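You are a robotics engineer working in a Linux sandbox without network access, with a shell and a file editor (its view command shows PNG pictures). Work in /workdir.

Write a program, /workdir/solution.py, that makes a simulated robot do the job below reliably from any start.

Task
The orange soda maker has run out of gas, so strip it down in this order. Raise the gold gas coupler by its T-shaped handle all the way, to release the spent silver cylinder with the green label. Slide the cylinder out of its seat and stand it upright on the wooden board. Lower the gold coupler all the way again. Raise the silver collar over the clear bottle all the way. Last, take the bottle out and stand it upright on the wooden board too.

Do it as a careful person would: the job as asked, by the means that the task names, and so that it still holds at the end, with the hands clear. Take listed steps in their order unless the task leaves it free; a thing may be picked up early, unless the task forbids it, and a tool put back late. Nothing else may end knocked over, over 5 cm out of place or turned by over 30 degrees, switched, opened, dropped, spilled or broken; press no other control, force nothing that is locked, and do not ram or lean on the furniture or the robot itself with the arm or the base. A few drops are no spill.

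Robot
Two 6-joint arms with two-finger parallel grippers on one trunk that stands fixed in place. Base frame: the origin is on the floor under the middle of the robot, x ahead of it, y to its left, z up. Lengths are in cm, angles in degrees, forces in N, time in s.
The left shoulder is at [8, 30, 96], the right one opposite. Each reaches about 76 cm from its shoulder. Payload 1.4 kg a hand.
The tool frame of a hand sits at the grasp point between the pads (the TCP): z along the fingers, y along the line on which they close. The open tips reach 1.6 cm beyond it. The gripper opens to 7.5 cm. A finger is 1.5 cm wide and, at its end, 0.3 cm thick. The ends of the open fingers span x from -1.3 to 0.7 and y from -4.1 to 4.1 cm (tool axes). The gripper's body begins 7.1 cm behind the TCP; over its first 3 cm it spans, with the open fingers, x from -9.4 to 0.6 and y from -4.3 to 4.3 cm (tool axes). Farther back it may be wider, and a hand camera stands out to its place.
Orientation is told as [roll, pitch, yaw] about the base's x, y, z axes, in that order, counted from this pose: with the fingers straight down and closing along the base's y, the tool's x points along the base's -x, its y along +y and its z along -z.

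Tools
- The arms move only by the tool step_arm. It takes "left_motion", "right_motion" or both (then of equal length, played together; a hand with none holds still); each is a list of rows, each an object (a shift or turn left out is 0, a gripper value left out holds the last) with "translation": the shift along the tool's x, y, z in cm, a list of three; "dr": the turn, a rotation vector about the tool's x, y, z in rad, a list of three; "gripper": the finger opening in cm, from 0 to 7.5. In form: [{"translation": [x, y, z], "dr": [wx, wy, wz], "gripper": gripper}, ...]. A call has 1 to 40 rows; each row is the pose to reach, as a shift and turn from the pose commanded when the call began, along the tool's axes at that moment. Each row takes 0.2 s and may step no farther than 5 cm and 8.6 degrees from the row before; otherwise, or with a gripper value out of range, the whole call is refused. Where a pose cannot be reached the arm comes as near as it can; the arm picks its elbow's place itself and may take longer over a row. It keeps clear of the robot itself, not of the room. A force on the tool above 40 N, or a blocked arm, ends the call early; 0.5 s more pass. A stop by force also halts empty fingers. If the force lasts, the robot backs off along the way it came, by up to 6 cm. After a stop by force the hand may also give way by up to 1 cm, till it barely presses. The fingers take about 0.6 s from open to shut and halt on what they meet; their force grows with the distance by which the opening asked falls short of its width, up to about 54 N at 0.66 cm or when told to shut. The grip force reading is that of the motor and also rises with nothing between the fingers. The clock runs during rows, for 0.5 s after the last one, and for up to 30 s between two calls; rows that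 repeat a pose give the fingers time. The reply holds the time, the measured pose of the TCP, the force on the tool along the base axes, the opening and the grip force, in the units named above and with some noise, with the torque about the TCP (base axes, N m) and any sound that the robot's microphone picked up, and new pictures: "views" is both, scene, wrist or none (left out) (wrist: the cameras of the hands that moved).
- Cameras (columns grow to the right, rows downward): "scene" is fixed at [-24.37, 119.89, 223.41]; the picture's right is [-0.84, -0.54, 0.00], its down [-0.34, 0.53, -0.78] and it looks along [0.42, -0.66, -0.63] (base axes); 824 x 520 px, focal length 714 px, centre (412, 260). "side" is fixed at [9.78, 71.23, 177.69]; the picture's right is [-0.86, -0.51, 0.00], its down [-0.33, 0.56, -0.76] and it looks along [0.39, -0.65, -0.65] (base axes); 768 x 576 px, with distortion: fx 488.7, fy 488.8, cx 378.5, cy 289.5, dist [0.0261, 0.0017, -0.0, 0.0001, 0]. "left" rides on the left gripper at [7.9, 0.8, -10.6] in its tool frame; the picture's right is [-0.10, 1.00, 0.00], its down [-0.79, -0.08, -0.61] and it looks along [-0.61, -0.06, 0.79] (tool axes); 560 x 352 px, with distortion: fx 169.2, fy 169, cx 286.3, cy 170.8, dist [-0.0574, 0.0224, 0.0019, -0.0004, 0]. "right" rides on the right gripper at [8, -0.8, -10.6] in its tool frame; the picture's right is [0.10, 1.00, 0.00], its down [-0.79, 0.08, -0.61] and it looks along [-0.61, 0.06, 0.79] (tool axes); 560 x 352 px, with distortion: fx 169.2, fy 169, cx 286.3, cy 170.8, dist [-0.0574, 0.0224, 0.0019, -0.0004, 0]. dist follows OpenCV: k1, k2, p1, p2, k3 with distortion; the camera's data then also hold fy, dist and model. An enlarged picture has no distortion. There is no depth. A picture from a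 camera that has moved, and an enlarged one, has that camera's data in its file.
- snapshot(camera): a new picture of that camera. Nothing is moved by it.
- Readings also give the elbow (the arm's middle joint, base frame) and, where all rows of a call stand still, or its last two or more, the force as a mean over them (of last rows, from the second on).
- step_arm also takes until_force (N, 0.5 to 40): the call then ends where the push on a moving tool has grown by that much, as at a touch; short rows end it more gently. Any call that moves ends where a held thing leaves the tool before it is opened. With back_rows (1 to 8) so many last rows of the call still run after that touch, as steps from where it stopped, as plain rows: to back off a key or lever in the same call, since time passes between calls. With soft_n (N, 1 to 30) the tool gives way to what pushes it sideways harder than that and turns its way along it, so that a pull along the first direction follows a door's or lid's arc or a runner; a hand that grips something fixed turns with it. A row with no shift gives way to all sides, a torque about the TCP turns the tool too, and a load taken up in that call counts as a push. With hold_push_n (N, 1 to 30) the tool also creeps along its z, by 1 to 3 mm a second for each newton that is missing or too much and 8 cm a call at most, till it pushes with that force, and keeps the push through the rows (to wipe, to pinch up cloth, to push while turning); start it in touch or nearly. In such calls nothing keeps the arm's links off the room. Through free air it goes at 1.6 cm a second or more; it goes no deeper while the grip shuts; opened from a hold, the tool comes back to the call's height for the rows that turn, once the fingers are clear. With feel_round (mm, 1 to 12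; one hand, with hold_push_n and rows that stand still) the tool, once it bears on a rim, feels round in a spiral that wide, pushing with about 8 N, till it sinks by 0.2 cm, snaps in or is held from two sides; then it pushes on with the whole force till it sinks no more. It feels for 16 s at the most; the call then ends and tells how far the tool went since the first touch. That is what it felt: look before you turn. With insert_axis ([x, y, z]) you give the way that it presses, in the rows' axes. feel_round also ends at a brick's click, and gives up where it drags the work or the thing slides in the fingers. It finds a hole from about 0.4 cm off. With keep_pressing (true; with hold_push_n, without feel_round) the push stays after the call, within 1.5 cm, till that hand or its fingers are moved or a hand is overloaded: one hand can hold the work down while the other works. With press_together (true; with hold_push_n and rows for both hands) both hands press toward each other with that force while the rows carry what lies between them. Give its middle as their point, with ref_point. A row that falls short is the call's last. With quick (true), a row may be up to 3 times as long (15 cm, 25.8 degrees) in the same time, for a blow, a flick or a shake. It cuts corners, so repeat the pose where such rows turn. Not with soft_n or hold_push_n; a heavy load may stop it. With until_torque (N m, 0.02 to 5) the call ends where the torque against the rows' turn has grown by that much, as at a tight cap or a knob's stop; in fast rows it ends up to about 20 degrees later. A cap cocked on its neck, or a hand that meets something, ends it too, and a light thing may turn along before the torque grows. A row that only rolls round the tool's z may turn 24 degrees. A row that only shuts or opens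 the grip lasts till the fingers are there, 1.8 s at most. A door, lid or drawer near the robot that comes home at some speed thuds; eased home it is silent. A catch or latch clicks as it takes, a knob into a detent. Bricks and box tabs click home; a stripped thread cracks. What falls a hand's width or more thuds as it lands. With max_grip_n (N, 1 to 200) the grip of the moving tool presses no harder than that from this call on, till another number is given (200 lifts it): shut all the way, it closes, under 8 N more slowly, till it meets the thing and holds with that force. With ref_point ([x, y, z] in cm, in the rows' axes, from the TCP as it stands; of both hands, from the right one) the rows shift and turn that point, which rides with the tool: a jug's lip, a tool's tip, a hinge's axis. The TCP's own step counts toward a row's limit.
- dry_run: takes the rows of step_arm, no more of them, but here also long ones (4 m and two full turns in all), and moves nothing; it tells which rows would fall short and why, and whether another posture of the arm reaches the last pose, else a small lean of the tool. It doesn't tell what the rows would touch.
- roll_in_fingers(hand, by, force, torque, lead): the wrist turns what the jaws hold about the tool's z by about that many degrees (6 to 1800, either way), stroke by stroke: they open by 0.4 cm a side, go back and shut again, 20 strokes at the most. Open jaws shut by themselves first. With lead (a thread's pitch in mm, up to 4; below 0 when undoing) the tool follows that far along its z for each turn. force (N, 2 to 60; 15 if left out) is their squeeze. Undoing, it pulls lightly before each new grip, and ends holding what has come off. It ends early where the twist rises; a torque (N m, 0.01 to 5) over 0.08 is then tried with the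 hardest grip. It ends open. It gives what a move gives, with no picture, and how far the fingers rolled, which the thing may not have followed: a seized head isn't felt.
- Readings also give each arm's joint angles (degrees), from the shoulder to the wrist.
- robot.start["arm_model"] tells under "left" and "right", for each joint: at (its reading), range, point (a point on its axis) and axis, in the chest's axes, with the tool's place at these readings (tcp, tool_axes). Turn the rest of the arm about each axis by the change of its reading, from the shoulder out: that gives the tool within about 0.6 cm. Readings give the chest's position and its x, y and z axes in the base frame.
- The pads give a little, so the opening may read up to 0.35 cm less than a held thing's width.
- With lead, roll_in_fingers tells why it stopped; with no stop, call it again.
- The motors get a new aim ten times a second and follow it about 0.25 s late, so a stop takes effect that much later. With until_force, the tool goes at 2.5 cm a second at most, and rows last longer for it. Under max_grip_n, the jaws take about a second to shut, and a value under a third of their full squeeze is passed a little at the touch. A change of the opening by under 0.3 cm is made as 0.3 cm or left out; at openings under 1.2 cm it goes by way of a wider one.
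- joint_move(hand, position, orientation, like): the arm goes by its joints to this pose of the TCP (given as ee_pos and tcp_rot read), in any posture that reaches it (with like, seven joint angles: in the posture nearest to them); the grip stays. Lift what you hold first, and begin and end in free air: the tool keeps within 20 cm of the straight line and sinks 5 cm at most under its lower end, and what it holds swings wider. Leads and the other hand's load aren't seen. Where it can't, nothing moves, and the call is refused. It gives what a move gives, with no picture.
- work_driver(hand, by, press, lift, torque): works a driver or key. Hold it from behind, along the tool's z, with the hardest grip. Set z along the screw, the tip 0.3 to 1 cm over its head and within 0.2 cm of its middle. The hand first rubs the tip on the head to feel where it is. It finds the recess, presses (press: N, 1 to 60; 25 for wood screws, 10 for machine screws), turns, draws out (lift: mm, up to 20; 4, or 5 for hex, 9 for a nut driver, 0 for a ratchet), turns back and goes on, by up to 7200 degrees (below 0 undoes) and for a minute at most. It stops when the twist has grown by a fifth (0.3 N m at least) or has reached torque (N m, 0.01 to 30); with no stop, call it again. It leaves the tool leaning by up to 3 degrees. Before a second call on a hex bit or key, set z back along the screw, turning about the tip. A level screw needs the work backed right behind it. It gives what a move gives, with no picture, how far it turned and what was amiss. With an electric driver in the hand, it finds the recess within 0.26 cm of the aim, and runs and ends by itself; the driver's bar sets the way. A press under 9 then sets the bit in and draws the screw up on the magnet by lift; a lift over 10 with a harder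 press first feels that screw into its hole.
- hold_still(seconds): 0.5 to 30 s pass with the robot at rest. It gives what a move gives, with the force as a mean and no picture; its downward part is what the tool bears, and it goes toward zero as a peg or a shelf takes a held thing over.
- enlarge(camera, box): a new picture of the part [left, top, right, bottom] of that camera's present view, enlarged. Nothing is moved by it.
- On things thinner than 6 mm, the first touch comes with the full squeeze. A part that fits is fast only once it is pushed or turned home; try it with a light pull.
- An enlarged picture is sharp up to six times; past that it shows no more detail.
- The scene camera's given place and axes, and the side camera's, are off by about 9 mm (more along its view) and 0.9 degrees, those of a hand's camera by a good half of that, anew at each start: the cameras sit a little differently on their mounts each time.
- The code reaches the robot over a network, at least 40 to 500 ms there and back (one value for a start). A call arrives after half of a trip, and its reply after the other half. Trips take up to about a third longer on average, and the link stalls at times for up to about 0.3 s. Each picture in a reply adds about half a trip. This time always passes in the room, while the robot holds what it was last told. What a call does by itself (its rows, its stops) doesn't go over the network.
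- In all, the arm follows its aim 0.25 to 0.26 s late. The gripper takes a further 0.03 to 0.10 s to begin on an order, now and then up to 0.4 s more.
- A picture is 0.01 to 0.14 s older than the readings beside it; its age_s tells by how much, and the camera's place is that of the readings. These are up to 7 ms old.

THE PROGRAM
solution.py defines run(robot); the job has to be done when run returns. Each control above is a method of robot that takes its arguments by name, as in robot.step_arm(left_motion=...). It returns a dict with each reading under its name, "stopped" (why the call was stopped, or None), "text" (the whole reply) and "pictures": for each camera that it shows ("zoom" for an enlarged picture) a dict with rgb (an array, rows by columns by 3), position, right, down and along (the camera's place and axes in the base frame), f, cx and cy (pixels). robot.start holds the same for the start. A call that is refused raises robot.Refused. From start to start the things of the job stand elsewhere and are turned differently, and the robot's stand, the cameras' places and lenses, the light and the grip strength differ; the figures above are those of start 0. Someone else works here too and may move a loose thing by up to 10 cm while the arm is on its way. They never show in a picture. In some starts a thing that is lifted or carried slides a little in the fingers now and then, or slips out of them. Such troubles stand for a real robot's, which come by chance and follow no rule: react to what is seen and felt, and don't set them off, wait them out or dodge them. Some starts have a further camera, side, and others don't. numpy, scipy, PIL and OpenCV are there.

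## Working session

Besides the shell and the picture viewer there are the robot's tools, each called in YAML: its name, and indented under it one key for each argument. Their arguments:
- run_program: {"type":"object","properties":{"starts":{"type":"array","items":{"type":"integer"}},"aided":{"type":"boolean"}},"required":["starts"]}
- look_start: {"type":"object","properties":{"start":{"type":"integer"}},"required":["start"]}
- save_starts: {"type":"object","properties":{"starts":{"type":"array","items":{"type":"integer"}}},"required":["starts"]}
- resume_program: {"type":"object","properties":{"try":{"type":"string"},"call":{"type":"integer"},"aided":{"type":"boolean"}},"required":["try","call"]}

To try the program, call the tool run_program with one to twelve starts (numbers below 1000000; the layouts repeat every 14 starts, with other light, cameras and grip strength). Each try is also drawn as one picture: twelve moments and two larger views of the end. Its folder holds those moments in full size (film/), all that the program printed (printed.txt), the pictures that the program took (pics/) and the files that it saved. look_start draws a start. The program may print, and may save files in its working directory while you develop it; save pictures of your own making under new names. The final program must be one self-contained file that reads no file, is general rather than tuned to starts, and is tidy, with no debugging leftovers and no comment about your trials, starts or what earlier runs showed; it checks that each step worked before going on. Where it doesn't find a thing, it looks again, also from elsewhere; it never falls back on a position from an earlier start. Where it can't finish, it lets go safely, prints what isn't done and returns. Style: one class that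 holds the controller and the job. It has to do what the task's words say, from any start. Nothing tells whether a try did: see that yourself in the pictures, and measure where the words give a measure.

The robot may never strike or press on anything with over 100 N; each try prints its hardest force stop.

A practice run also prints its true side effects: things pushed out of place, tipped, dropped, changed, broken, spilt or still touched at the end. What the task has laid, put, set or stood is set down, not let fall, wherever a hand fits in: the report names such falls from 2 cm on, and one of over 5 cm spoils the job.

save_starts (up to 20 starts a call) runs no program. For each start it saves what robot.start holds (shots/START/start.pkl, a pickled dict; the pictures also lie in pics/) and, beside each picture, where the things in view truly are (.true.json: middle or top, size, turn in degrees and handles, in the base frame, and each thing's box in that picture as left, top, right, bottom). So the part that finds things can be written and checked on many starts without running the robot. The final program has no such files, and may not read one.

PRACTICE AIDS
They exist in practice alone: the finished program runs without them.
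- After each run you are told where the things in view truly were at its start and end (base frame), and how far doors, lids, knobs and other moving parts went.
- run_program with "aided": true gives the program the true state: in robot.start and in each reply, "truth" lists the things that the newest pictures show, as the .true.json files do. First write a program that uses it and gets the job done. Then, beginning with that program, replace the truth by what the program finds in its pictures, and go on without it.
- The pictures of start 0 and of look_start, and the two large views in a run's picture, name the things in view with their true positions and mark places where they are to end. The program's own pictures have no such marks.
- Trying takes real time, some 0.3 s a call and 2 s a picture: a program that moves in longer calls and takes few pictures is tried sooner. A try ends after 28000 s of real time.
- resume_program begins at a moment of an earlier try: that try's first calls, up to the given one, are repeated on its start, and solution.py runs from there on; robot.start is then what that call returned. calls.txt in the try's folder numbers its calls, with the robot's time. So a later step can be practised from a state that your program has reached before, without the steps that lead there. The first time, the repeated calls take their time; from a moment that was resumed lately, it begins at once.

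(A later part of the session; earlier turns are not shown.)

View /workdir/a.png

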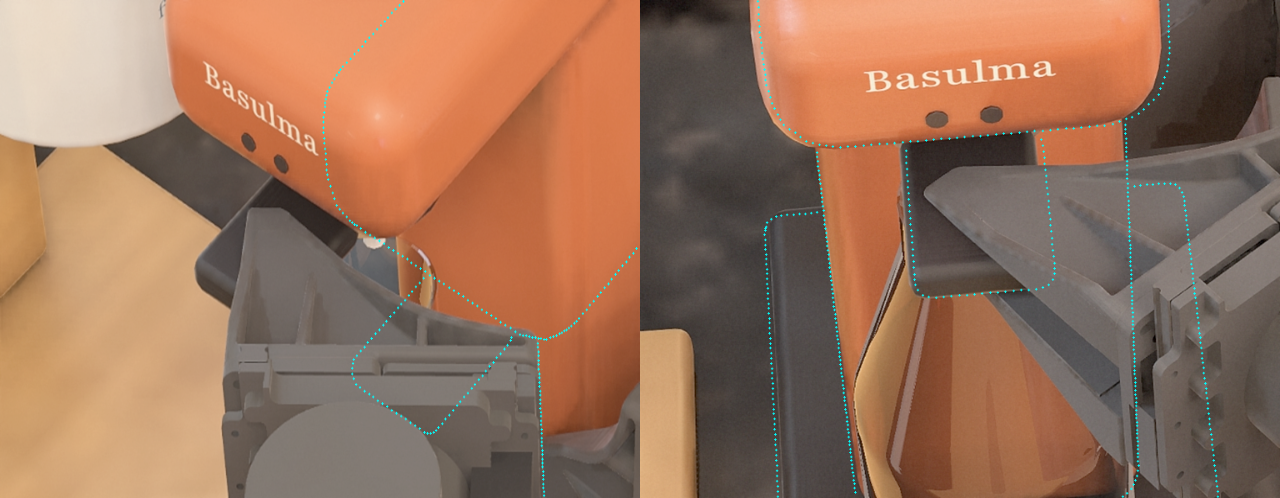

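```bash
cd /workdir && wc -l src/*.py && cat src/1_head.py
```

```text
  406 src/1_head.py
  457 src/2_ctl.py
  159 src/2_ctl_old.py
   69 src/dev.py
 1091 total
"""Strip down the soda maker: gas coupler up, cylinder onto the board, coupler down,
collar up, bottle onto the board.

Things are found by fitting the outlines of solid models to the pictures. The job is
planned in the machine's frame: the origin lies on the worktop under the machine's middle,
x points away from the robot, y towards the bottle's side and z up. Lengths are in cm.
"""
import re

import cv2
import numpy as np
from scipy.linalg import expm
from scipy.spatial import ConvexHull
from scipy.spatial.transform import Rotation

X, Y, Z = np.eye(3)

# The things of the job, in the machine's frame.
PLATE_TOP = 1.6
SEAT = {"cylinder": np.array([0.0, -8.5, PLATE_TOP]), "bottle": np.array([0.0, 6.2, PLATE_TOP])}
CUP_DEPTH = 4.0
CYLINDER_HEIGHT = 27.2
BOARD_SIZE = np.array([36.0, 25.0, 2.2])
TRAVEL = {"coupler": 5.2, "collar": 4.5}
USUAL_WORKTOP = 91.0
WIDTH = {"coupler": 1.15, "collar": 1.15, "column": 5.25, "cylinder": 5.8, "bottle": 4.05}
GRASP_HEIGHT = {"cylinder": 14.4, "bottle": 21.2}
SQUEEZE = {"bottle": 25}
USUAL_WEIGHT = {"cylinder": 14.3, "bottle": 1.0}  # N, as the arm's sag shows it
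OUTSIDE = np.array([-8.0, -17.5, 3.0])  # where the cylinder is clear of the machine
WAYSIDE = np.array([-11.3, 7.0, 0.0])  # where the right hand leaves it for the left one

# Outline of one open finger as the hand's camera sees it, in the tool's frame.
FINGER_OUTLINE = np.array([[-3.65, 3.75, -3.0], [-2.35, 3.75, -1.0], [-0.61, 3.75, 1.29],
                           [0.5, 3.75, 1.23], [0.55, 3.95, 1.23], [0.6, 4.13, 0.0],
                           [0.6, 4.41, -1.5], [0.6, 5.05, -3.0]])
OPEN = 7.5
JOINT_STIFFNESS = 100 * np.array([80, 80, np.inf, 80, 40, 10, 10])  # N cm per radian
GOOD_FIT = 0.45


class Setback(Exception):
    """A step did not go as planned and has to be begun anew."""


# ---------------------------------------------------------------- geometry

def frame(position=(0, 0, 0), rotation=None):
    pose = np.eye(4)
    pose[:3, 3] = position
    if rotation is not None:
        pose[:3, :3] = rotation
    return pose


def apply(pose, points):
    return np.asarray(points, float) @ pose[:3, :3].T + pose[:3, 3]


def turn(axis, degrees):
    return Rotation.from_rotvec(np.radians(degrees) * np.asarray(axis, float)).as_matrix()


def rotvec(rotation):
    return Rotation.from_matrix(rotation).as_rotvec()


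def difference(start, end):
    """The shift and the turn that lead from one pose to another."""
    return np.r_[end[:3, 3] - start[:3, 3], rotvec(end[:3, :3] @ start[:3, :3].T)]


def nudged(pose, change):
    return frame(pose[:3, 3] + change[:3], Rotation.from_rotvec(change[3:]).as_matrix() @ pose[:3, :3])


def row(step):
    return {"translation": step[:3, 3].tolist(), "dr": rotvec(step[:3, :3]).tolist()}


def hand_axes(yaw, dip=0.0, roll=0.0):
    """Tool axes with the fingers along yaw, dipped by dip; at roll 0 the camera hangs below."""
    return turn(Z, yaw) @ turn(Y, dip) @ turn(X, roll) @ turn(Y, 90)


def shifts(spread, axes=(X, Y, Z)):
    """Twists of the shifts that a fit may make, each as long as its likely size."""
    return [np.r_[spread * axis, 0, 0, 0] for axis in axes]


def turns(degrees, pivot, axes=(X, Y, Z)):
    """Twists of the turns about a pivot that a fit may make."""
    return [np.radians(degrees) * np.r_[np.cross(pivot, axis), axis] for axis in axes]


def motion_of(twist):
    matrix = np.zeros((4, 4))
    matrix[:3, :3] = np.cross(np.eye(3), twist[3:])
    matrix[:3, 3] = twist[:3]
    return expm(matrix)


# ---------------------------------------------------------------- solid models

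def solid(points, colour=None):
    """A convex solid; one with a colour guides the coarse search of a fit."""
    planes = np.unique(ConvexHull(points).equations.round(4), axis=0)
    return {"points": np.asarray(points, float), "planes": planes, "colour": colour}


def box(low, high, radius, colour=None):
    low, high = np.array(low, float), np.array(high, float)
    octant = np.sin(np.pi / 8 * np.array([[i, j, 4 - i - j] for i in range(5) for j in range(5 - i)]))
    octant /= np.linalg.norm(octant, axis=1, keepdims=True)
    corner = (high - low) / 2 - radius + radius * octant
    signs = [(a, b, c) for a in (-1, 1) for b in (-1, 1) for c in (-1, 1)]
    return solid(np.vstack([(low + high) / 2 + corner * sign for sign in signs]), colour)


def lathe(profile, colour=None):
    """A round solid about z, from pairs of radius and height."""
    angle = np.linspace(0, 2 * np.pi, 32, endpoint=False)
    ring = np.c_[np.cos(angle), np.sin(angle), 0 * angle]
    return solid(np.vstack([radius * ring + height * Z for radius, height in profile]), colour)


def placed(solids, pose):
    inverse = np.linalg.inv(pose)
    return [dict(s, points=apply(pose, s["points"]), planes=s["planes"] @ inverse) for s in solids]


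BODY = [box([-4.5, -4.5, 1.6], [4.5, 0.75, 31.6], 1.1, "orange"),
        box([-5.17, -4.5, 31.55], [5.17, 11.15, 37.0], 1.7, "orange"),
        box([-7.0, -12.5, 0.0], [7.0, 12.5, PLATE_TOP], 0.5),
        box([-1.56, -10.1, 36.1], [1.56, -4.6, 37.0], 0.2),
        *placed([lathe([(3.38, 0.0), (3.38, CUP_DEPTH)])], frame(SEAT["cylinder"]))]
SLIDERS = {"coupler": [box([-7.96, -9.57, 29.25], [-1.4, -7.43, 30.35], 0.4, "black"),
                       *placed([lathe([(1.38, 26.25), (1.38, 28.8)])], frame(SEAT["cylinder"]))],
           "collar": [box([-1.8, 8.8, 24.77], [1.8, 13.5, 25.86], 0.4, "black"),
                      *placed([lathe([(2.5, 22.7), (2.7, 23.0), (2.7, 24.75), (2.5, 25.05)])],
                              frame(SEAT["bottle"]))]}
LOOSE = {"cylinder": [lathe([(2.92, 8.0), (2.92, 15.5)], "green"),
                      lathe([(2.9, 0.0), (2.9, 22.0), (1.24, 25.05)]),
                      lathe([(0.85, 25.05), (0.85, CYLINDER_HEIGHT)])],
         "bottle": [lathe([(3.9, 0.0), (3.9, 14.05), (2.04, 20.5)]),
                    lathe([(2.04, 20.5), (2.04, 22.5)])]}
BOARD = [box(BOARD_SIZE * [-0.5, -0.5, 0], BOARD_SIZE * [0.5, 0.5, 1], 0.6, "wood")]


def gripper_hulls(opening):
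    """Corner points of the two fingers and of the gripper's body, in the tool's frame."""
    finger = np.array([[0.7, 0, 1.4], [-0.7, 0, 1.4], [0.7, 0.3, 1.4], [0.7, 2.7, -5.5],
                       [0.7, 0, -6], [-6, 0, -6], [-6, 1.5, -6]]) + opening / 2 * Y
    body = [[x, y, z] for x in (-9.4, -0.5) for y in (-5, 5) for z in (-6, -12)]
    return [finger, finger * [1, -1, 1], np.array(body, float)]


# ---------------------------------------------------------------- pictures

def ramp(value, low, high):
    return np.clip((value - low) / (high - low), 0, 1)


def make_view(picture):
    """A picture with its camera's pose and with a map for each colour that is looked for."""
    rgb = cv2.GaussianBlur(picture["rgb"].astype(np.float32), (0, 0), 0.7)
    red, green, blue = np.moveaxis(rgb, 2, 0)
    log = np.log(rgb + 15)
    light = log.mean(axis=2)
    usual = np.median(light)
    redness = (red - green) / (red + 10)
    yellowness = np.log((green + 8) / (blue + 8)) - 0.6 * np.log((red + 8) / (green + 8))
    axes = np.column_stack([picture["right"], picture["down"], picture["along"]])
    return {"pose": frame(picture["position"], Rotation.from_matrix(axes).as_matrix()),
            "focal": np.array([picture["f"], picture.get("fy", picture["f"])]),
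            "centre": np.array([picture["cx"], picture["cy"]]) - 0.5,
            "dist": picture.get("dist", np.zeros(5)),
            "log": log,
            "clear": np.ones(light.shape, np.float32),
            "orange": ramp(redness, 0.33, 0.55),
            "green": ramp((np.minimum(green, 1.4 * blue) - red) / (green + 10), 0.05, 0.35),
            "wood": (ramp(yellowness, 0.1, 0.3) * ramp(light - usual, -0.5, -0.1)
                     * ramp(redness, 0.52, 0.42)),
            "black": ramp(light - usual, 0.3, -0.9) * ramp(redness, 0.5, 0.3)}


def in_camera(view, points):
    return (points - view["pose"][:3, 3]) @ view["pose"][:3, :3]


def project(view, points):
    local = in_camera(view, points)
    x, y = np.clip(local[:, :2] / np.maximum(local[:, 2:], 0.1), -3, 3).T
    k1, k2, p1, p2, k3 = view["dist"]
    r2 = x * x + y * y
    gain = 1 + r2 * (k1 + r2 * (k2 + r2 * k3))
    bent = np.c_[x * gain + 2 * p1 * x * y + p2 * (r2 + 2 * x * x),
                 y * gain + 2 * p2 * x * y + p1 * (r2 + 2 * y * y)]
    return bent * view["focal"] + view["centre"]


def read(image, pixels, outside=0.0):
    """An image's values at an array of pixels of two or three dimensions."""
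    values = cv2.remap(image, np.array(pixels, np.float32, ndmin=3), None, cv2.INTER_LINEAR,
                       borderMode=cv2.BORDER_CONSTANT, borderValue=outside)
    return values[0] if pixels.ndim == 2 else values


def hidden(points, eye, blocker, margin):
    """Which points lie in or behind a solid, grown by a margin, as seen from the eye."""
    normals, offsets = blocker["planes"][:, :3], blocker["planes"][:, 3]
    slope = (points - eye) @ normals.T
    crossing = (margin - offsets - normals @ eye) / np.where(np.abs(slope) < 1e-9, 1e-9, slope)
    enter = np.where(slope < 0, crossing, -np.inf).max(axis=1)
    leave = np.where(slope > 0, crossing, np.inf).min(axis=1)
    return (enter < leave) & (enter < 1) & (leave > 0)


def outline(view, solids, blockers=(), spacing=0.5):
    """The visible points of the solids' outlines, their directions and their colours."""
    eye = view["pose"][:3, 3]
    points, tangents, colours = [np.zeros((0, 3))], [np.zeros((0, 3))], []
    for part in solids:
        local = in_camera(view, part["points"])
        ahead = local[:, 2] > 1
        if ahead.sum() < 8:
            continue
        corners = part["points"][ahead][ConvexHull(local[ahead, :2] / local[ahead, 2:]).vertices]
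        sides = np.roll(corners, -1, axis=0) - corners
        lengths = np.linalg.norm(sides, axis=1)
        ends = np.cumsum(lengths)
        along = np.arange(spacing / 2, ends[-1], spacing)
        side = np.searchsorted(ends, along)
        tangent = sides[side] / lengths[side, None]
        point = corners[side] + tangent * (along - ends[side] + lengths[side])[:, None]
        seen = read(view["clear"], project(view, point)) > 0.99
        for other in [*solids, *blockers]:
            if other is not part and seen.any():
                margin = -0.1 if part["colour"] == "green" else 0.1
                seen[seen] = ~hidden(point[seen], eye, other, margin)
        points.append(point[seen])
        tangents.append(tangent[seen])
        colours += [part["colour"]] * int(seen.sum())
    return np.vstack(points), np.vstack(tangents), np.array(colours, object)


def linearise(view, points, tangents, twists):
    """Pixels, outward normals, pixels per cm and the pixels' change under each twist."""
    pixels = project(view, points)
    along = project(view, points + 0.01 * tangents) - pixels
    normals = along[:, ::-1] * [1, -1] / np.maximum(np.linalg.norm(along, axis=1, keepdims=True), 1e-9)
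    scale = view["focal"][0] / in_camera(view, points)[:, 2]
    change = [(project(view, points + 1e-3 * (t[:3] + np.cross(t[3:], points))) - pixels) / 1e-3
              for t in twists]
    return pixels, normals, scale, np.array(change)


def search_colours(view, outline_, twists, amounts, spread, band):
    """The step in the twists that best puts each colour inside its outline and not outside."""
    points, tangents, colours = outline_
    pixels, normals, scale, change = linearise(view, points, tangents, twists)
    reach = np.maximum(band * scale, 1.5)
    maps = {}
    for colour in set(colours) - {None}:
        blurred = cv2.GaussianBlur(view[colour], (0, 0), 0.6 * float(np.median(reach)))
        maps[colour] = np.where(view["clear"] > 0, blurred, np.nan).astype(np.float32)
    random = np.random.default_rng(0)
    mean, cover = np.zeros(len(twists)), spread ** 2 * np.eye(len(twists))
    for _ in range(8):
        steps = random.multivariate_normal(mean, cover, 400)
        score = -0.002 * len(points) * ((amounts + steps) ** 2).sum(axis=1) / np.sqrt(len(twists))
        for colour, image in maps.items():
            own = colours == colour
            moved = pixels[own] + np.tensordot(steps, change[:, own], 1)
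            out = normals[own] * reach[own, None]
            score += np.nansum(read(image, moved - out, np.nan) - read(image, moved + out, np.nan), axis=1)
        best = steps[np.argsort(score)[-40:]]
        mean, cover = best.mean(axis=0), 0.15 * cover + np.atleast_2d(np.cov(best.T))
    return mean


def nearest_edges(view, pixels, normals, window, darker_inside=False):
    """For each pixel: how far along its normal the strongest edge lies, and whether there is one."""
    ticks = np.linspace(-1, 1, 25)
    line = pixels[:, None] + (window[:, None] * ticks)[..., None] * normals[:, None]
    step = read(view["log"], line + normals[:, None]) - read(view["log"], line - normals[:, None])
    strength = step.mean(axis=2) * np.sqrt(3) if darker_inside else np.linalg.norm(step, axis=2)
    peak = np.argmax(strength * (1 - 0.3 * ticks ** 2), axis=1)
    inner = np.clip(peak, 1, len(ticks) - 2)
    before, top, after = (strength[np.arange(len(peak)), inner + k] for k in (-1, 0, 1))
    fine = np.clip(0.5 * (before - after) / np.minimum(before - 2 * top + after, -1e-6), -0.5, 0.5)
    return window * (ticks[inner] + fine * (ticks[1] - ticks[0])), (peak == inner) & (top > 0.1)


def fit(view, trace, twists, bands=(1.2, 0.5), windows=(0.6, 0.45, 0.3, 0.3, 0.25), darker_inside=False):
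    """Move a model by the given twists until its outline lies on the picture's edges.

    trace(view) gives the model's outline. Returns the model's motion and the share of the
    outline that then has an edge right on it.
    """
    twists = np.array(twists)
    amounts, share = np.zeros(len(twists)), 0.0
    for stage, size in enumerate([*bands, *windows]):
        moved = dict(view, pose=motion_of(-amounts @ twists) @ view["pose"])
        points, tangents, colours = trace(moved)
        if len(points) < 12:
            return np.eye(4), 0.0
        if stage < len(bands):
            amounts += search_colours(moved, (points, tangents, colours), twists, amounts,
                                      1.3 if stage == 0 else 0.5, size)
            continue
        pixels, normals, scale, change = linearise(moved, points, tangents, twists)
        window = np.maximum(size * scale, 2.0 + 2 * size)
        offset, found = nearest_edges(moved, pixels, normals, window, darker_inside)
        slopes = (change * normals).sum(axis=2).T
        step = np.zeros(len(twists))
        for _ in range(4):
            misfit = (offset - slopes @ step) / (0.4 * window)
            weight = found / (1 + misfit ** 2) ** 2 / (0.8 ** 2 + (0.1 * scale) ** 2)
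            step = np.linalg.solve(slopes.T @ (slopes * weight[:, None]) + np.eye(len(twists)),
                                   slopes.T @ (weight * offset) - amounts)
        amounts += step
        share = np.mean(found & (np.abs(offset - slopes @ step) < np.maximum(0.12 * scale, 0.8)))
    return motion_of(amounts @ twists), share


def fit_solids(view, solids, twists, blockers=(), **stages):
    return fit(view, lambda moved: outline(moved, solids, blockers), twists, **stages)


def best_fit(view, solids, twists, blockers=()):
    """The best of the fits that begin with a wide, a narrow and no search for the colours."""
    return max((fit_solids(view, solids, twists, blockers, bands=bands) for bands in ((), (0.5,), (1.2, 0.5))),
               key=lambda result: result[1])


def contrast(view, solids, blockers, offsets):
    """How strongly the picture shows the solids' outline at each of some offsets from their place."""
    points, tangents, colours = outline(view, solids, blockers)
    if len(points) < 12:
        return np.zeros(len(offsets))
    normals = linearise(view, points, tangents, [])[1]
    pixels = project(view, (offsets[:, None] + points).reshape(-1, 3)).reshape(len(offsets), -1, 2)
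    step = read(view["log"], pixels + 1.5 * normals) - read(view["log"], pixels - 1.5 * normals)
    strength = np.where(colours == "black", step.mean(axis=2) * np.sqrt(3), np.linalg.norm(step, axis=2))
    greenness = read(view["green"], pixels - 2.5 * normals) * (colours == "green")
    return (read(view["clear"], pixels) * (np.clip(strength, -0.5, 0.5) + greenness)).mean(axis=1)


def finger_outline(_view):
    """Points along the outlines of both open fingers, in the tool's frame."""
    sides = np.diff(FINGER_OUTLINE, axis=0)
    points = np.vstack([FINGER_OUTLINE[:-1] + share * sides for share in np.arange(0.1, 1, 0.2)])
    tangents = np.tile(sides / np.linalg.norm(sides, axis=1, keepdims=True), (5, 1))
    return (np.vstack([points, points * [1, -1, 1]]), np.vstack([tangents, tangents * [-1, 1, -1]]),
            np.array(["black"] * 2 * len(points), object))


def mask_gripper(view, mount, opening):
    """Mark the part of a hand camera's picture that its own gripper covers."""
    own = dict(view, pose=mount)
    for corners in gripper_hulls(opening):
        hull = cv2.convexHull(project(own, corners).round().astype(np.int32))
        cv2.fillConvexPoly(view["clear"], hull, 0.0)
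    view["clear"] = cv2.erode(view["clear"], np.ones((7, 7)), borderValue=0.0)


def search_machine(view):
    """The machine's likeliest pose in the base frame, and how well it fits the picture."""
    spots = np.array([[x, y, USUAL_WORKTOP] for x in np.arange(30, 95, 2.0) for y in np.arange(-55, 55, 2.0)])
    inside = np.array([[x, -2, z] for x in (-3, 3) for z in range(6, 32, 4)]
                      + [[x, y, 35] for x in (-3, 0, 3) for y in range(-3, 11, 3)])
    score = sum(read(view["orange"], project(view, spots + point)) for point in inside)
    results = []
    for _ in range(3):
        spot = spots[np.argmax(score)]
        score[np.linalg.norm(spots - spot, axis=1) < 10] = 0
        twists = shifts(3, (X, Y)) + shifts(1.5, [Z]) + turns(10, spot, [Z]) + turns(0.6, spot)
        motion, share = fit_solids(view, placed(BODY[:2], frame(spot)), twists,
                                   placed(LOOSE["bottle"], frame(spot + SEAT["bottle"]))
                                   + placed(LOOSE["cylinder"], frame(spot + SEAT["cylinder"])),
                                   bands=(2.0, 1.0, 0.5))
        pose = motion @ frame(spot)
        results.append((share * np.mean(read(view["orange"], project(view, apply(pose, inside)))), pose))
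    quality, pose = max(results, key=lambda result: result[0])
    return pose, quality


def search_board(view, blockers):
    """The board's likeliest pose in the machine's frame, and how well it fits the picture."""
    xs, ys = np.arange(-45.0, 45), np.arange(-40.0, 95)
    grid = np.array([[x, y, BOARD_SIZE[2]] for x in xs for y in ys])
    wood = read(view["wood"], project(view, grid)).reshape(len(xs), len(ys))
    offsets = np.stack(np.meshgrid(*[np.arange(-26.0, 27)] * 2, indexing="ij"), axis=2)
    best = (-np.inf, None)
    for yaw in range(0, 180, 6):
        beyond = (np.abs(offsets @ turn(Z, yaw)[:2, :2]) - BOARD_SIZE[:2] / 2).max(axis=2)
        kernel = (beyond < 0) - 1.0 * ((beyond > 0) & (beyond < 4))
        score = cv2.filter2D(wood, -1, kernel, borderType=cv2.BORDER_CONSTANT) / np.prod(BOARD_SIZE[:2])
        i, j = np.unravel_index(np.argmax(score), score.shape)
        if score[i, j] > best[0]:
            best = (score[i, j], frame([xs[i], ys[j], 0], turn(Z, yaw)))
    cover, pose = best
    motion, share = fit_solids(view, placed(BOARD, pose), shifts(2, (X, Y)) + turns(5, pose[:3, 3], [Z]),
                               blockers)
    return motion @ pose, min(cover, share)
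```

```bash
cd /workdir && cat src/2_ctl.py
```

```text
# ---------------------------------------------------------------- the controller and the job

class SodaMakerJob:
    SIDE = {"left": 1, "right": -1}
    # For each slider: the hand that works it, and its grasp on the handle when the slider is down.
    HANDLE = {"coupler": ("right", frame([-4.4, -8.5, 29.8], hand_axes(55, 0, -90))),
              "collar": ("left", frame([0.0, 12.4, 25.3], hand_axes(-55, 0, 90)))}
    COLUMN_GRASP = frame([-3.2, -1.75, 12.5], hand_axes(0))

    def __init__(self, robot):
        self.robot = robot
        self.reading = dict(robot.start)
        self.aim = {hand: self.read_pose(hand) for hand in self.SIDE}
        self.error = {hand: (np.zeros(3), np.eye(3)) for hand in self.SIDE}
        self.mount = {hand: self.calibrate(hand) for hand in self.SIDE}
        self.machine = np.eye(4)
        self.board = None
        self.raised = {"coupler": 0.0, "collar": 0.0}
        self.standing = dict(SEAT)
        self.held = {}
        self.weight = dict(USUAL_WEIGHT)

    # ------------------------------------------------------------ where the hands are

    def read_pose(self, hand):
        angles = Rotation.from_euler("xyz", self.reading[hand + "_tcp_rot"], degrees=True)
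        return frame(self.reading[hand + "_ee_pos"], angles.as_matrix() @ np.diag([-1, 1, -1]))

    def pose(self, hand):
        """The hand's pose in the machine's frame, freed of the error that its camera last saw."""
        told = self.read_pose(hand)
        offset, twist = self.error[hand]
        return np.linalg.inv(self.machine) @ frame(told[:3, 3] + offset, told[:3, :3] @ twist)

    def correct(self, hand, true_pose):
        told, true = self.read_pose(hand), self.machine @ true_pose
        self.error[hand] = (true[:3, 3] - told[:3, 3], told[:3, :3].T @ true[:3, :3])

    def told_pose(self, hand, pose):
        """What the hand's readings will be at a pose in the machine's frame."""
        true = self.machine @ pose
        offset, twist = self.error[hand]
        return frame(true[:3, 3] - offset, true[:3, :3] @ twist.T)

    def shoulder(self, hand):
        """The arm's first joint in the machine's frame."""
        point = np.add(self.robot.start["arm_model"][hand]["point"][0], self.reading["chest position"])
        return apply(np.linalg.inv(self.machine), point)

    def joint_twists(self, hand, angles):
        """Each joint's twist per degree, and the arm's whole motion from its model's posture."""
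        model, motion, twists = self.robot.start["arm_model"][hand], np.eye(4), []
        for point, axis, zero, angle in zip(model["point"], model["axis"], model["at"], angles):
            point = apply(motion, np.add(point, self.reading["chest position"]))
            twists.append(turns(1, point, [motion[:3, :3] @ axis])[0])
            motion = motion_of((angle - zero) * twists[-1]) @ motion
        return np.array(twists), motion

    def strained(self, hand, pose, force):
        """The aim that keeps the soft arm at a pose in the base frame while it presses with a force."""
        angles = np.array(self.reading[hand + "_joint angles"])
        twists, motion = self.joint_twists(hand, angles)
        tool = np.linalg.inv(motion) @ self.read_pose(hand)
        for _ in range(12):
            now = motion @ tool
            jacobian = np.c_[twists[:, :3] + np.cross(twists[:, 3:], now[:3, 3]), twists[:, 3:]]
            change = np.linalg.lstsq(jacobian.T, difference(now, pose), rcond=1e-4)[0]
            if np.abs(change).max() < 0.1:
                break
            angles = angles + change * min(1, 15 / np.abs(change).max())
            twists, motion = self.joint_twists(hand, angles)
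        torques = np.degrees(jacobian[:, :3]) @ force
        yielded = self.joint_twists(hand, angles + np.degrees(torques / JOINT_STIFFNESS))[1]
        return yielded @ np.linalg.inv(motion) @ pose

    def sag(self, hand):
        """How far the hand sinks for each newton that it bears."""
        pose = self.read_pose(hand)
        return (self.strained(hand, pose, Z) - pose)[2, 3]

    # ------------------------------------------------------------ moving

    def step(self, rows, **options):
        reply = self.robot.step_arm(**{hand + "_motion": rows[hand] for hand in rows}, **options)
        self.reading.update(reply)
        return reply

    def steer(self, routes, pace=3.0, spin=7.0):
        """Lead the aim of one hand, or of both in step, through poses in the base frame."""
        paths = {hand: [self.aim[hand]] for hand in routes}
        for goals in zip(*routes.values()):
            legs = [difference(paths[hand][-1], goal) for hand, goal in zip(routes, goals)]
            count = 1 + int(max(max(np.linalg.norm(leg[:3]) / pace, np.linalg.norm(leg[3:]) / np.radians(spin))
                                for leg in legs))
            for path, leg in zip(paths.values(), legs):
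                path += [nudged(path[-1], leg * k / count) for k in range(1, count + 1)]
        for first in range(1, len(next(iter(paths.values()))), 40):
            rows = {hand: [row(np.linalg.inv(self.aim[hand]) @ pose) for pose in path[first:first + 40]]
                    for hand, path in paths.items()}
            reply = self.step(rows)
            short = re.search(r"as far as the arm can: row (\d+)", reply["text"])
            for hand, path in paths.items():
                done = int(short[1]) - 1 if short else len(rows[hand])
                self.aim[hand] = self.read_pose(hand) if reply["stopped"] else path[first - 1 + done]
            if short or reply["stopped"]:
                raise Setback(reply["stopped"] or "a pose was out of reach")

    def travel(self, hand, *poses, **speeds):
        """Move through poses in the machine's frame, making up for the hand's present lag."""
        lag = difference(self.read_pose(hand), self.aim[hand])
        self.steer({hand: [nudged(self.told_pose(hand, pose), lag) for pose in poses]}, **speeds)

    def reach(self, hand, *poses, **speeds):
        """Travel, then take up what friction and load still leave between the hand and its goal."""
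        self.travel(hand, *poses, **speeds)
        for _ in range(3):
            miss = difference(self.pose(hand), poses[-1])
            if np.linalg.norm(miss[:3]) < 0.2 and np.linalg.norm(miss[3:]) < np.radians(1.2):
                break
            self.travel(hand, poses[-1], pace=1.0)

    def hop(self, hand, *stages):
        """Move through stages of (pose, upward force, rows) in a single call.

        Under a heavy load the soft arm hangs too far below its aim to rest in the air,
        so such a move has to lead from one support to the next without a break.
        """
        pose = self.pose(hand)
        force = (self.aim[hand] - self.read_pose(hand))[2, 3] / self.sag(hand)
        aims = []
        for goal, final_force, count in stages:
            for share in np.arange(1, count + 1) / count:
                between = self.told_pose(hand, nudged(pose, share * difference(pose, goal)))
                aims.append(self.strained(hand, between, (force + share * (final_force - force)) * Z))
            pose, force = goal, final_force
        self.steer({hand: aims}, pace=4.9, spin=8.4)

    def relax(self, *hands):
        self.steer({hand: [self.read_pose(hand)] for hand in hands}, pace=1.5)

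    def set_fingers(self, hand, opening, force=200):
        self.step({hand: [{"gripper": opening}]}, max_grip_n=force)
        return self.reading[hand + "_grip_width"]

    def park_pose(self, hand):
        """A pose clear of the worktop, from which the hand's camera overlooks the job."""
        side = self.SIDE[hand]
        return frame([30, 35 * side, 114], hand_axes(-20 * side, 38))

    def park(self, hand):
        self.travel(hand, np.linalg.inv(self.machine) @ self.park_pose(hand))

    def let_go(self, hand, opening=OPEN, distance=10.0):
        self.set_fingers(hand, opening)
        self.held.pop(hand, None)
        self.travel(hand, self.pose(hand) @ frame(-distance * Z), pace=1.5)

    # ------------------------------------------------------------ seeing

    def calibrate(self, hand):
        """Where the hand's camera truly sits on the tool, from the sight of the open fingers."""
        view = make_view(self.robot.start["pictures"][hand])
        view["pose"] = np.linalg.inv(self.read_pose(hand)) @ view["pose"]
        twists = shifts(0.5) + turns(0.25, view["pose"][:3, 3])
        motion, _ = fit(view, finger_outline, twists, bands=(0.3, 0.15),
                        windows=(0.25, 0.2, 0.1, 0.1), darker_inside=True)
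        return np.linalg.inv(motion) @ view["pose"]

    def hand_view(self, hand):
        view = make_view(self.step({hand: [{}]}, views="wrist")["pictures"][hand])
        view["pose"] = self.pose(hand) @ self.mount[hand]
        mask_gripper(view, self.mount[hand], self.reading[hand + "_grip_width"])
        return view

    def fixed_views(self):
        for camera in ("scene", "side"):
            if camera in self.robot.start["pictures"]:
                yield make_view(self.robot.snapshot(camera=camera)["pictures"][camera])

    def seated(self, name):
        return name in self.standing and np.linalg.norm(self.standing[name] - SEAT[name]) < 1.5

    def apart(self, without=None):
        """The solids of the things that stand away from the machine."""
        return [part for name, foot in self.standing.items() if name != without and not self.seated(name)
                for part in placed(LOOSE[name], frame(foot))]

    def scene(self, without=None, apart=True):
        """The solids of the machine with all that it holds, and of what stands apart from it."""
        solids = BODY + (self.apart(without) if apart else [])
        for name, height in self.raised.items():
            if name != without:
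                solids += placed(SLIDERS[name], frame(height * Z))
        for name in self.standing:
            if name != without and self.seated(name):
                solids += placed(LOOSE[name], frame(SEAT[name]))
        return solids

    def locate(self, hand, spread=0.8, degrees=2.5, without=None):
        """Correct the hand's pose by its camera's view of the machine."""
        view, pose = self.hand_view(hand), self.pose(hand)
        twists = shifts(spread) + turns(degrees, pose[:3, 3])
        motion, share = best_fit(view, self.scene(without, apart=False), twists, self.apart())
        if share < GOOD_FIT:
            raise Setback(f"the {hand} hand's camera does not see the machine where it was")
        self.correct(hand, np.linalg.inv(motion) @ pose)
        view["pose"] = self.pose(hand) @ self.mount[hand]
        return view

    def find_machine(self):
        pose, quality = max((search_machine(view) for view in self.fixed_views()), key=lambda found: found[1])
        self.machine = frame(pose[:3, 3], turn(Z, np.degrees(rotvec(pose[:3, :3])[2])))
        for hand in self.SIDE:
            self.error[hand] = (np.zeros(3), self.error[hand][1])

    def find_board(self):
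        view = self.locate("left", 1.5, 3.0)
        self.board, quality = search_board(view, self.scene())
        return quality

    def find_slider(self, hand, name, spread=0.8):
        """See how far a slider is raised."""
        view, heights = self.locate(hand, spread, without=name), np.linspace(0, TRAVEL[name], 25)
        guess = max(heights, key=lambda height: contrast(view, placed(SLIDERS[name], frame(height * Z)),
                                                         self.scene(name), np.zeros((1, 3)))[0])
        motion, _ = fit_solids(view, placed(SLIDERS[name], frame(guess * Z)), shifts(0.3, [Z]) + shifts(0.15, (X, Y)),
                               self.scene(name), bands=())
        self.raised[name] = float(np.clip(guess + motion[2, 3], 0, TRAVEL[name]))

    def find_standing(self, view, name):
        """See just where a thing stands that is away from the machine."""
        foot = self.standing[name]
        motion, share = best_fit(view, placed(LOOSE[name], frame(foot)), shifts(1.0, (X, Y)), self.scene(name))
        if share < GOOD_FIT:
            raise Setback(f"the {name} does not stand where it was")
        self.standing[name] = apply(motion, foot)

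    def find_held(self, hand):
        """See how the held thing sits in the fingers."""
        name, seat = self.held[hand]
        view, pose = self.hand_view(hand), self.pose(hand)
        up, closing, ahead = pose[:3, :3].T
        twists = (shifts(0.8, [up]) + shifts(0.3, [ahead]) + shifts(0.15, [closing])
                  + turns(4, pose[:3, 3], [closing]) + turns(1.5, pose[:3, 3], [ahead]))
        motion, share = best_fit(view, placed(LOOSE[name], pose @ seat), twists)
        if share > GOOD_FIT:
            self.held[hand] = (name, np.linalg.inv(pose) @ motion @ pose @ seat)

    # ------------------------------------------------------------ skills

    def overview(self, hand):
        """Take the hand's bearings from a place where its camera sees the whole machine."""
        side = self.SIDE[hand]
        self.travel(hand, frame([-21, 17 * side - 2, 20], hand_axes(-28 * side, 25)))
        self.locate(hand, 2.0, 3.5)

    def grasp(self, hand, name, goal, opening, stops):
        """Go in along the fingers, looking at each of the stops on the way, and shut them."""
        self.set_fingers(hand, opening)
        for distance in stops:
            self.reach(hand, goal @ frame(-distance * Z))
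            view = self.locate(hand)
            if name in self.standing and not self.seated(name):
                before = self.standing[name]
                self.find_standing(view, name)
                goal = frame(self.standing[name] - before) @ goal
        self.reach(hand, goal @ frame(-4 * Z), pace=2.0)
        self.reach(hand, goal, pace=1.0)
        if abs(self.set_fingers(hand, 0, SQUEEZE.get(name, 200)) - WIDTH[name]) > 0.5:
            raise Setback(f"the fingers missed the {name}")

    def drive(self, hand, way, helper):
        """Drive the gripped slider a way up or down to its stop, by ever firmer strokes.

        The pull slants through the column's foot, and a helper holds against it.
        """
        sense, lever = np.sign(way), self.pose(hand)[:3, 3] - [-2.5, -2.5, 0]
        pull = sense * self.machine[:3, :3] @ (lever / lever[2])
        start = {each: self.read_pose(each) for each in self.SIDE}
        force, gone = 6.0, 0.0
        while force < 35 and gone < abs(way) - 0.1:
            shares = np.array([0.25, 0.5, 0.75, 1, 1, 1, 1, 0.75, 0.5, 0.25, 0])
            forces = 3 + shares * (force - 3)
            routes = {hand: [self.strained(hand, frame(sense * (gone + 1.5 * share) * Z) @ start[hand], size * pull)
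                             for share, size in zip(shares, forces)]}
            if helper:
                routes[helper] = [self.strained(helper, start[helper], -size * pull - 2 * Z) for size in forces]
            try:
                self.steer(routes, pace=4.5, spin=8.0)
            except Setback:
                break
            gain = sense * (self.read_pose(hand) - start[hand])[2, 3] - gone
            gone += gain
            if gain < 0.2 and gone > abs(way) - 0.4:
                break
            if gain < 1.0:
                force += 3
        self.relax(*routes)

    def move_slider(self, name, height):
        """Raise or lower a slider by its handle, and see that it got there."""
        hand, grasp = self.HANDLE[name]
        helper = next(other for other in self.SIDE if other != hand) if height > 0 else None
        if helper:
            self.overview(helper)
            self.grasp(helper, "column", self.COLUMN_GRASP, 7.2, [12])
        self.overview(hand)
        self.grasp(hand, name, frame(self.raised[name] * Z) @ grasp, 3.6, [10, 5])
        self.drive(hand, height - self.raised[name], helper)
        self.let_go(hand, 3.0, 8.0)
        self.find_slider(hand, name)
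        if helper:
            self.let_go(helper, 7.2, 13.0)
            self.park(helper)
        if abs(self.raised[name] - height) > 0.3:
            raise Setback(f"the {name} stopped short")

    def pick(self, hand, name, yaw, opening, stops):
        """Grasp a standing thing."""
        self.grasp(hand, name, frame(self.standing[name] + GRASP_HEIGHT[name] * Z, hand_axes(yaw)), opening, stops)
        pose, foot = self.pose(hand), self.standing.pop(name)
        self.held[hand] = (name, np.linalg.inv(pose) @ frame(np.r_[pose[:2, 3], foot[2]]))
        self.find_held(hand)

    def holding(self, hand, foot, yaw):
        """The hand's pose, pointing along a yaw, that has the held thing upright with its foot at a place."""
        seat = self.held[hand][1]
        own_yaw = np.degrees(np.arctan2(seat[2, 1], seat[2, 0]))
        return frame(foot, turn(Z, yaw - own_yaw)) @ np.linalg.inv(seat)

    def foot(self, hand):
        return (self.pose(hand) @ self.held[hand][1])[:3, 3]

    def facing(self, hand, place):
        """The yaw at which the hand points from its shoulder to a place."""
        x, y, _ = place - self.shoulder(hand)
        return np.degrees(np.arctan2(y, x))

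    def hover(self, hand, pose, count=3):
        """Hold the thing at a pose, and learn its weight from how far the hand misses that."""
        name = self.held[hand][0]
        for _ in range(12):
            self.hop(hand, (pose, self.weight[name], count))
            miss, count = (pose - self.pose(hand))[2, 3], 2
            if abs(miss) < 0.35:
                return
            self.weight[name] += np.clip(miss, -1.2, 1.2) / self.sag(hand)
        raise Setback(f"the {name} does not come loose")

    def weigh(self, hand, pose):
        """Learn the held thing's weight from a move up and a move down, so that friction cancels."""
        name, misses = self.held[hand][0], []
        for rise in (1.0, -1.0):
            goal = frame(rise * Z) @ pose
            self.hop(hand, (goal, self.weight[name], 3))
            misses.append((goal - self.pose(hand))[2, 3])
        self.weight[name] += np.mean(misses) / self.sag(hand)

    def landing(self, hand, place, yaw):
        """The stages that lower the held thing gently onto a place and hand its weight over."""
        pose = self.holding(hand, place, yaw)
        return (frame(-1.0 * Z) @ pose, self.weight[self.held[hand][0]], 6), (pose, -2.0, 6)

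    def release(self, hand, level, yaw):
        """Right the thing that has been set down, and let go of it."""
        self.find_held(hand)
        name, foot = self.held[hand][0], self.foot(hand)
        self.hop(hand, (self.holding(hand, foot, yaw), -1.0, 3))
        self.relax(hand)
        self.standing[name] = np.r_[self.foot(hand)[:2], level]
        self.let_go(hand, distance=11.0)

    def board_places(self, margin):
        """Places on the board that keep a margin from its edges."""
        xs, ys = (np.linspace(margin - half, half - margin, 21) for half in BOARD_SIZE[:2] / 2)
        return apply(self.board, [[x, y, BOARD_SIZE[2]] for x in xs for y in ys])

    def radius(self, hand, places):
        return np.linalg.norm((places - self.shoulder(hand))[..., :2], axis=-1)

    # ------------------------------------------------------------ the job

    def prepare(self):
        self.steer({hand: [frame([30, 30 * side, 100], hand_axes(0, 90)), self.park_pose(hand)]
                    for hand, side in self.SIDE.items()})
        self.find_machine()

    def unseat_cylinder(self):
        """Lean the cylinder until its valve clears the coupler, and draw it up out of its cup."""
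        hand, seat = "right", SEAT["cylinder"]
        yaw = self.facing(hand, seat) + 43
        self.travel(hand, frame([-15, -19, 24], hand_axes(45, 10, -45)))
        self.pick(hand, "cylinder", yaw, OPEN, [13, 7])
        foot, weight = self.foot(hand), self.weight["cylinder"]
        leaning = motion_of(turns(7, foot, [X])[0]) @ self.holding(hand, foot, yaw)
        self.reach(hand, leaning, pace=0.6, spin=2.0)
        yaw = self.facing(hand, OUTSIDE) + 45
        outside = self.holding(hand, OUTSIDE, yaw)
        self.hop(hand, (leaning, weight - 2, 5), (frame([0, -1.3, 7.0]) @ leaning, weight, 9),
                 (frame([-3, -7, 7.0]) @ leaning, weight, 6), (frame(2 * Z) @ outside, weight, 5), (outside, weight, 3))
        self.weigh(hand, outside)
        self.find_held(hand)
        stages = [(self.holding(hand, [WAYSIDE[0], y, 2.0], yaw), self.weight["cylinder"], count)
                  for y, yaw, count in ((-15, yaw, 5), (WAYSIDE[1], 65, 16))]
        self.hop(hand, *stages, *self.landing(hand, WAYSIDE, 65))
        self.release(hand, 0.0, 65)
        self.travel(hand, frame([-22, -12, 22], hand_axes(35, 15)))
        self.park(hand)

    def stand_cylinder(self):
        self.unseat_cylinder()
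        hand = "left"
        self.find_board()
        places = self.board_places(5.5)
        places = places[(self.radius(hand, places) < 62) & (places[:, 1] < 44)]
        place = places[np.argmax(places[:, 1] + 0.7 * places[:, 0])]
        yaw = self.facing(hand, self.standing["cylinder"]) - 30
        self.pick(hand, "cylinder", yaw, OPEN, [13, 7])
        foot, weight = self.foot(hand), self.weight["cylinder"]
        final_yaw = self.facing(hand, place) - 48
        self.hop(hand, (self.holding(hand, foot, yaw), weight - 2, 5),
                 (self.holding(hand, foot + 4.5 * Z, yaw), weight, 5),
                 (self.holding(hand, np.r_[foot[0], 20, 4.5], yaw), weight, 6),
                 (self.holding(hand, place + 2.2 * Z, final_yaw), weight, 12), *self.landing(hand, place, final_yaw))
        self.release(hand, place[2], final_yaw)
        self.park(hand)
        self.find_board()
        self.find_standing(self.locate(hand), "cylinder")

    def stand_bottle(self):
        hand, seat, yaw = "left", SEAT["bottle"], -10
        self.overview(hand)
        self.pick(hand, "bottle", yaw, 6.0, [12, 6])
        self.hover(hand, self.holding(hand, self.foot(hand) + 1.0 * Z, yaw))
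        self.hover(hand, self.holding(hand, seat + [-8.0, 5.0, 1.2], yaw), 8)
        self.find_held(hand)
        places = self.board_places(7.0)
        place = places[np.argmin(np.linalg.norm(places - [-5, 26, 0], axis=1))]
        self.hover(hand, self.holding(hand, seat + [-9.0, 6.0, 2.4], yaw))
        yaw = self.facing(hand, place)
        self.hover(hand, self.holding(hand, place + 1.6 * Z, yaw), 12)
        self.hop(hand, *self.landing(hand, place, yaw))
        self.release(hand, place[2], yaw)
        self.park(hand)
        self.find_board()
        self.find_standing(self.locate(hand), "bottle")

    def run(self):
        self.prepare()
        self.move_slider("coupler", TRAVEL["coupler"])
        self.stand_cylinder()
        self.move_slider("coupler", 0.0)
        self.park("right")
        self.move_slider("collar", TRAVEL["collar"])
        self.stand_bottle()
```

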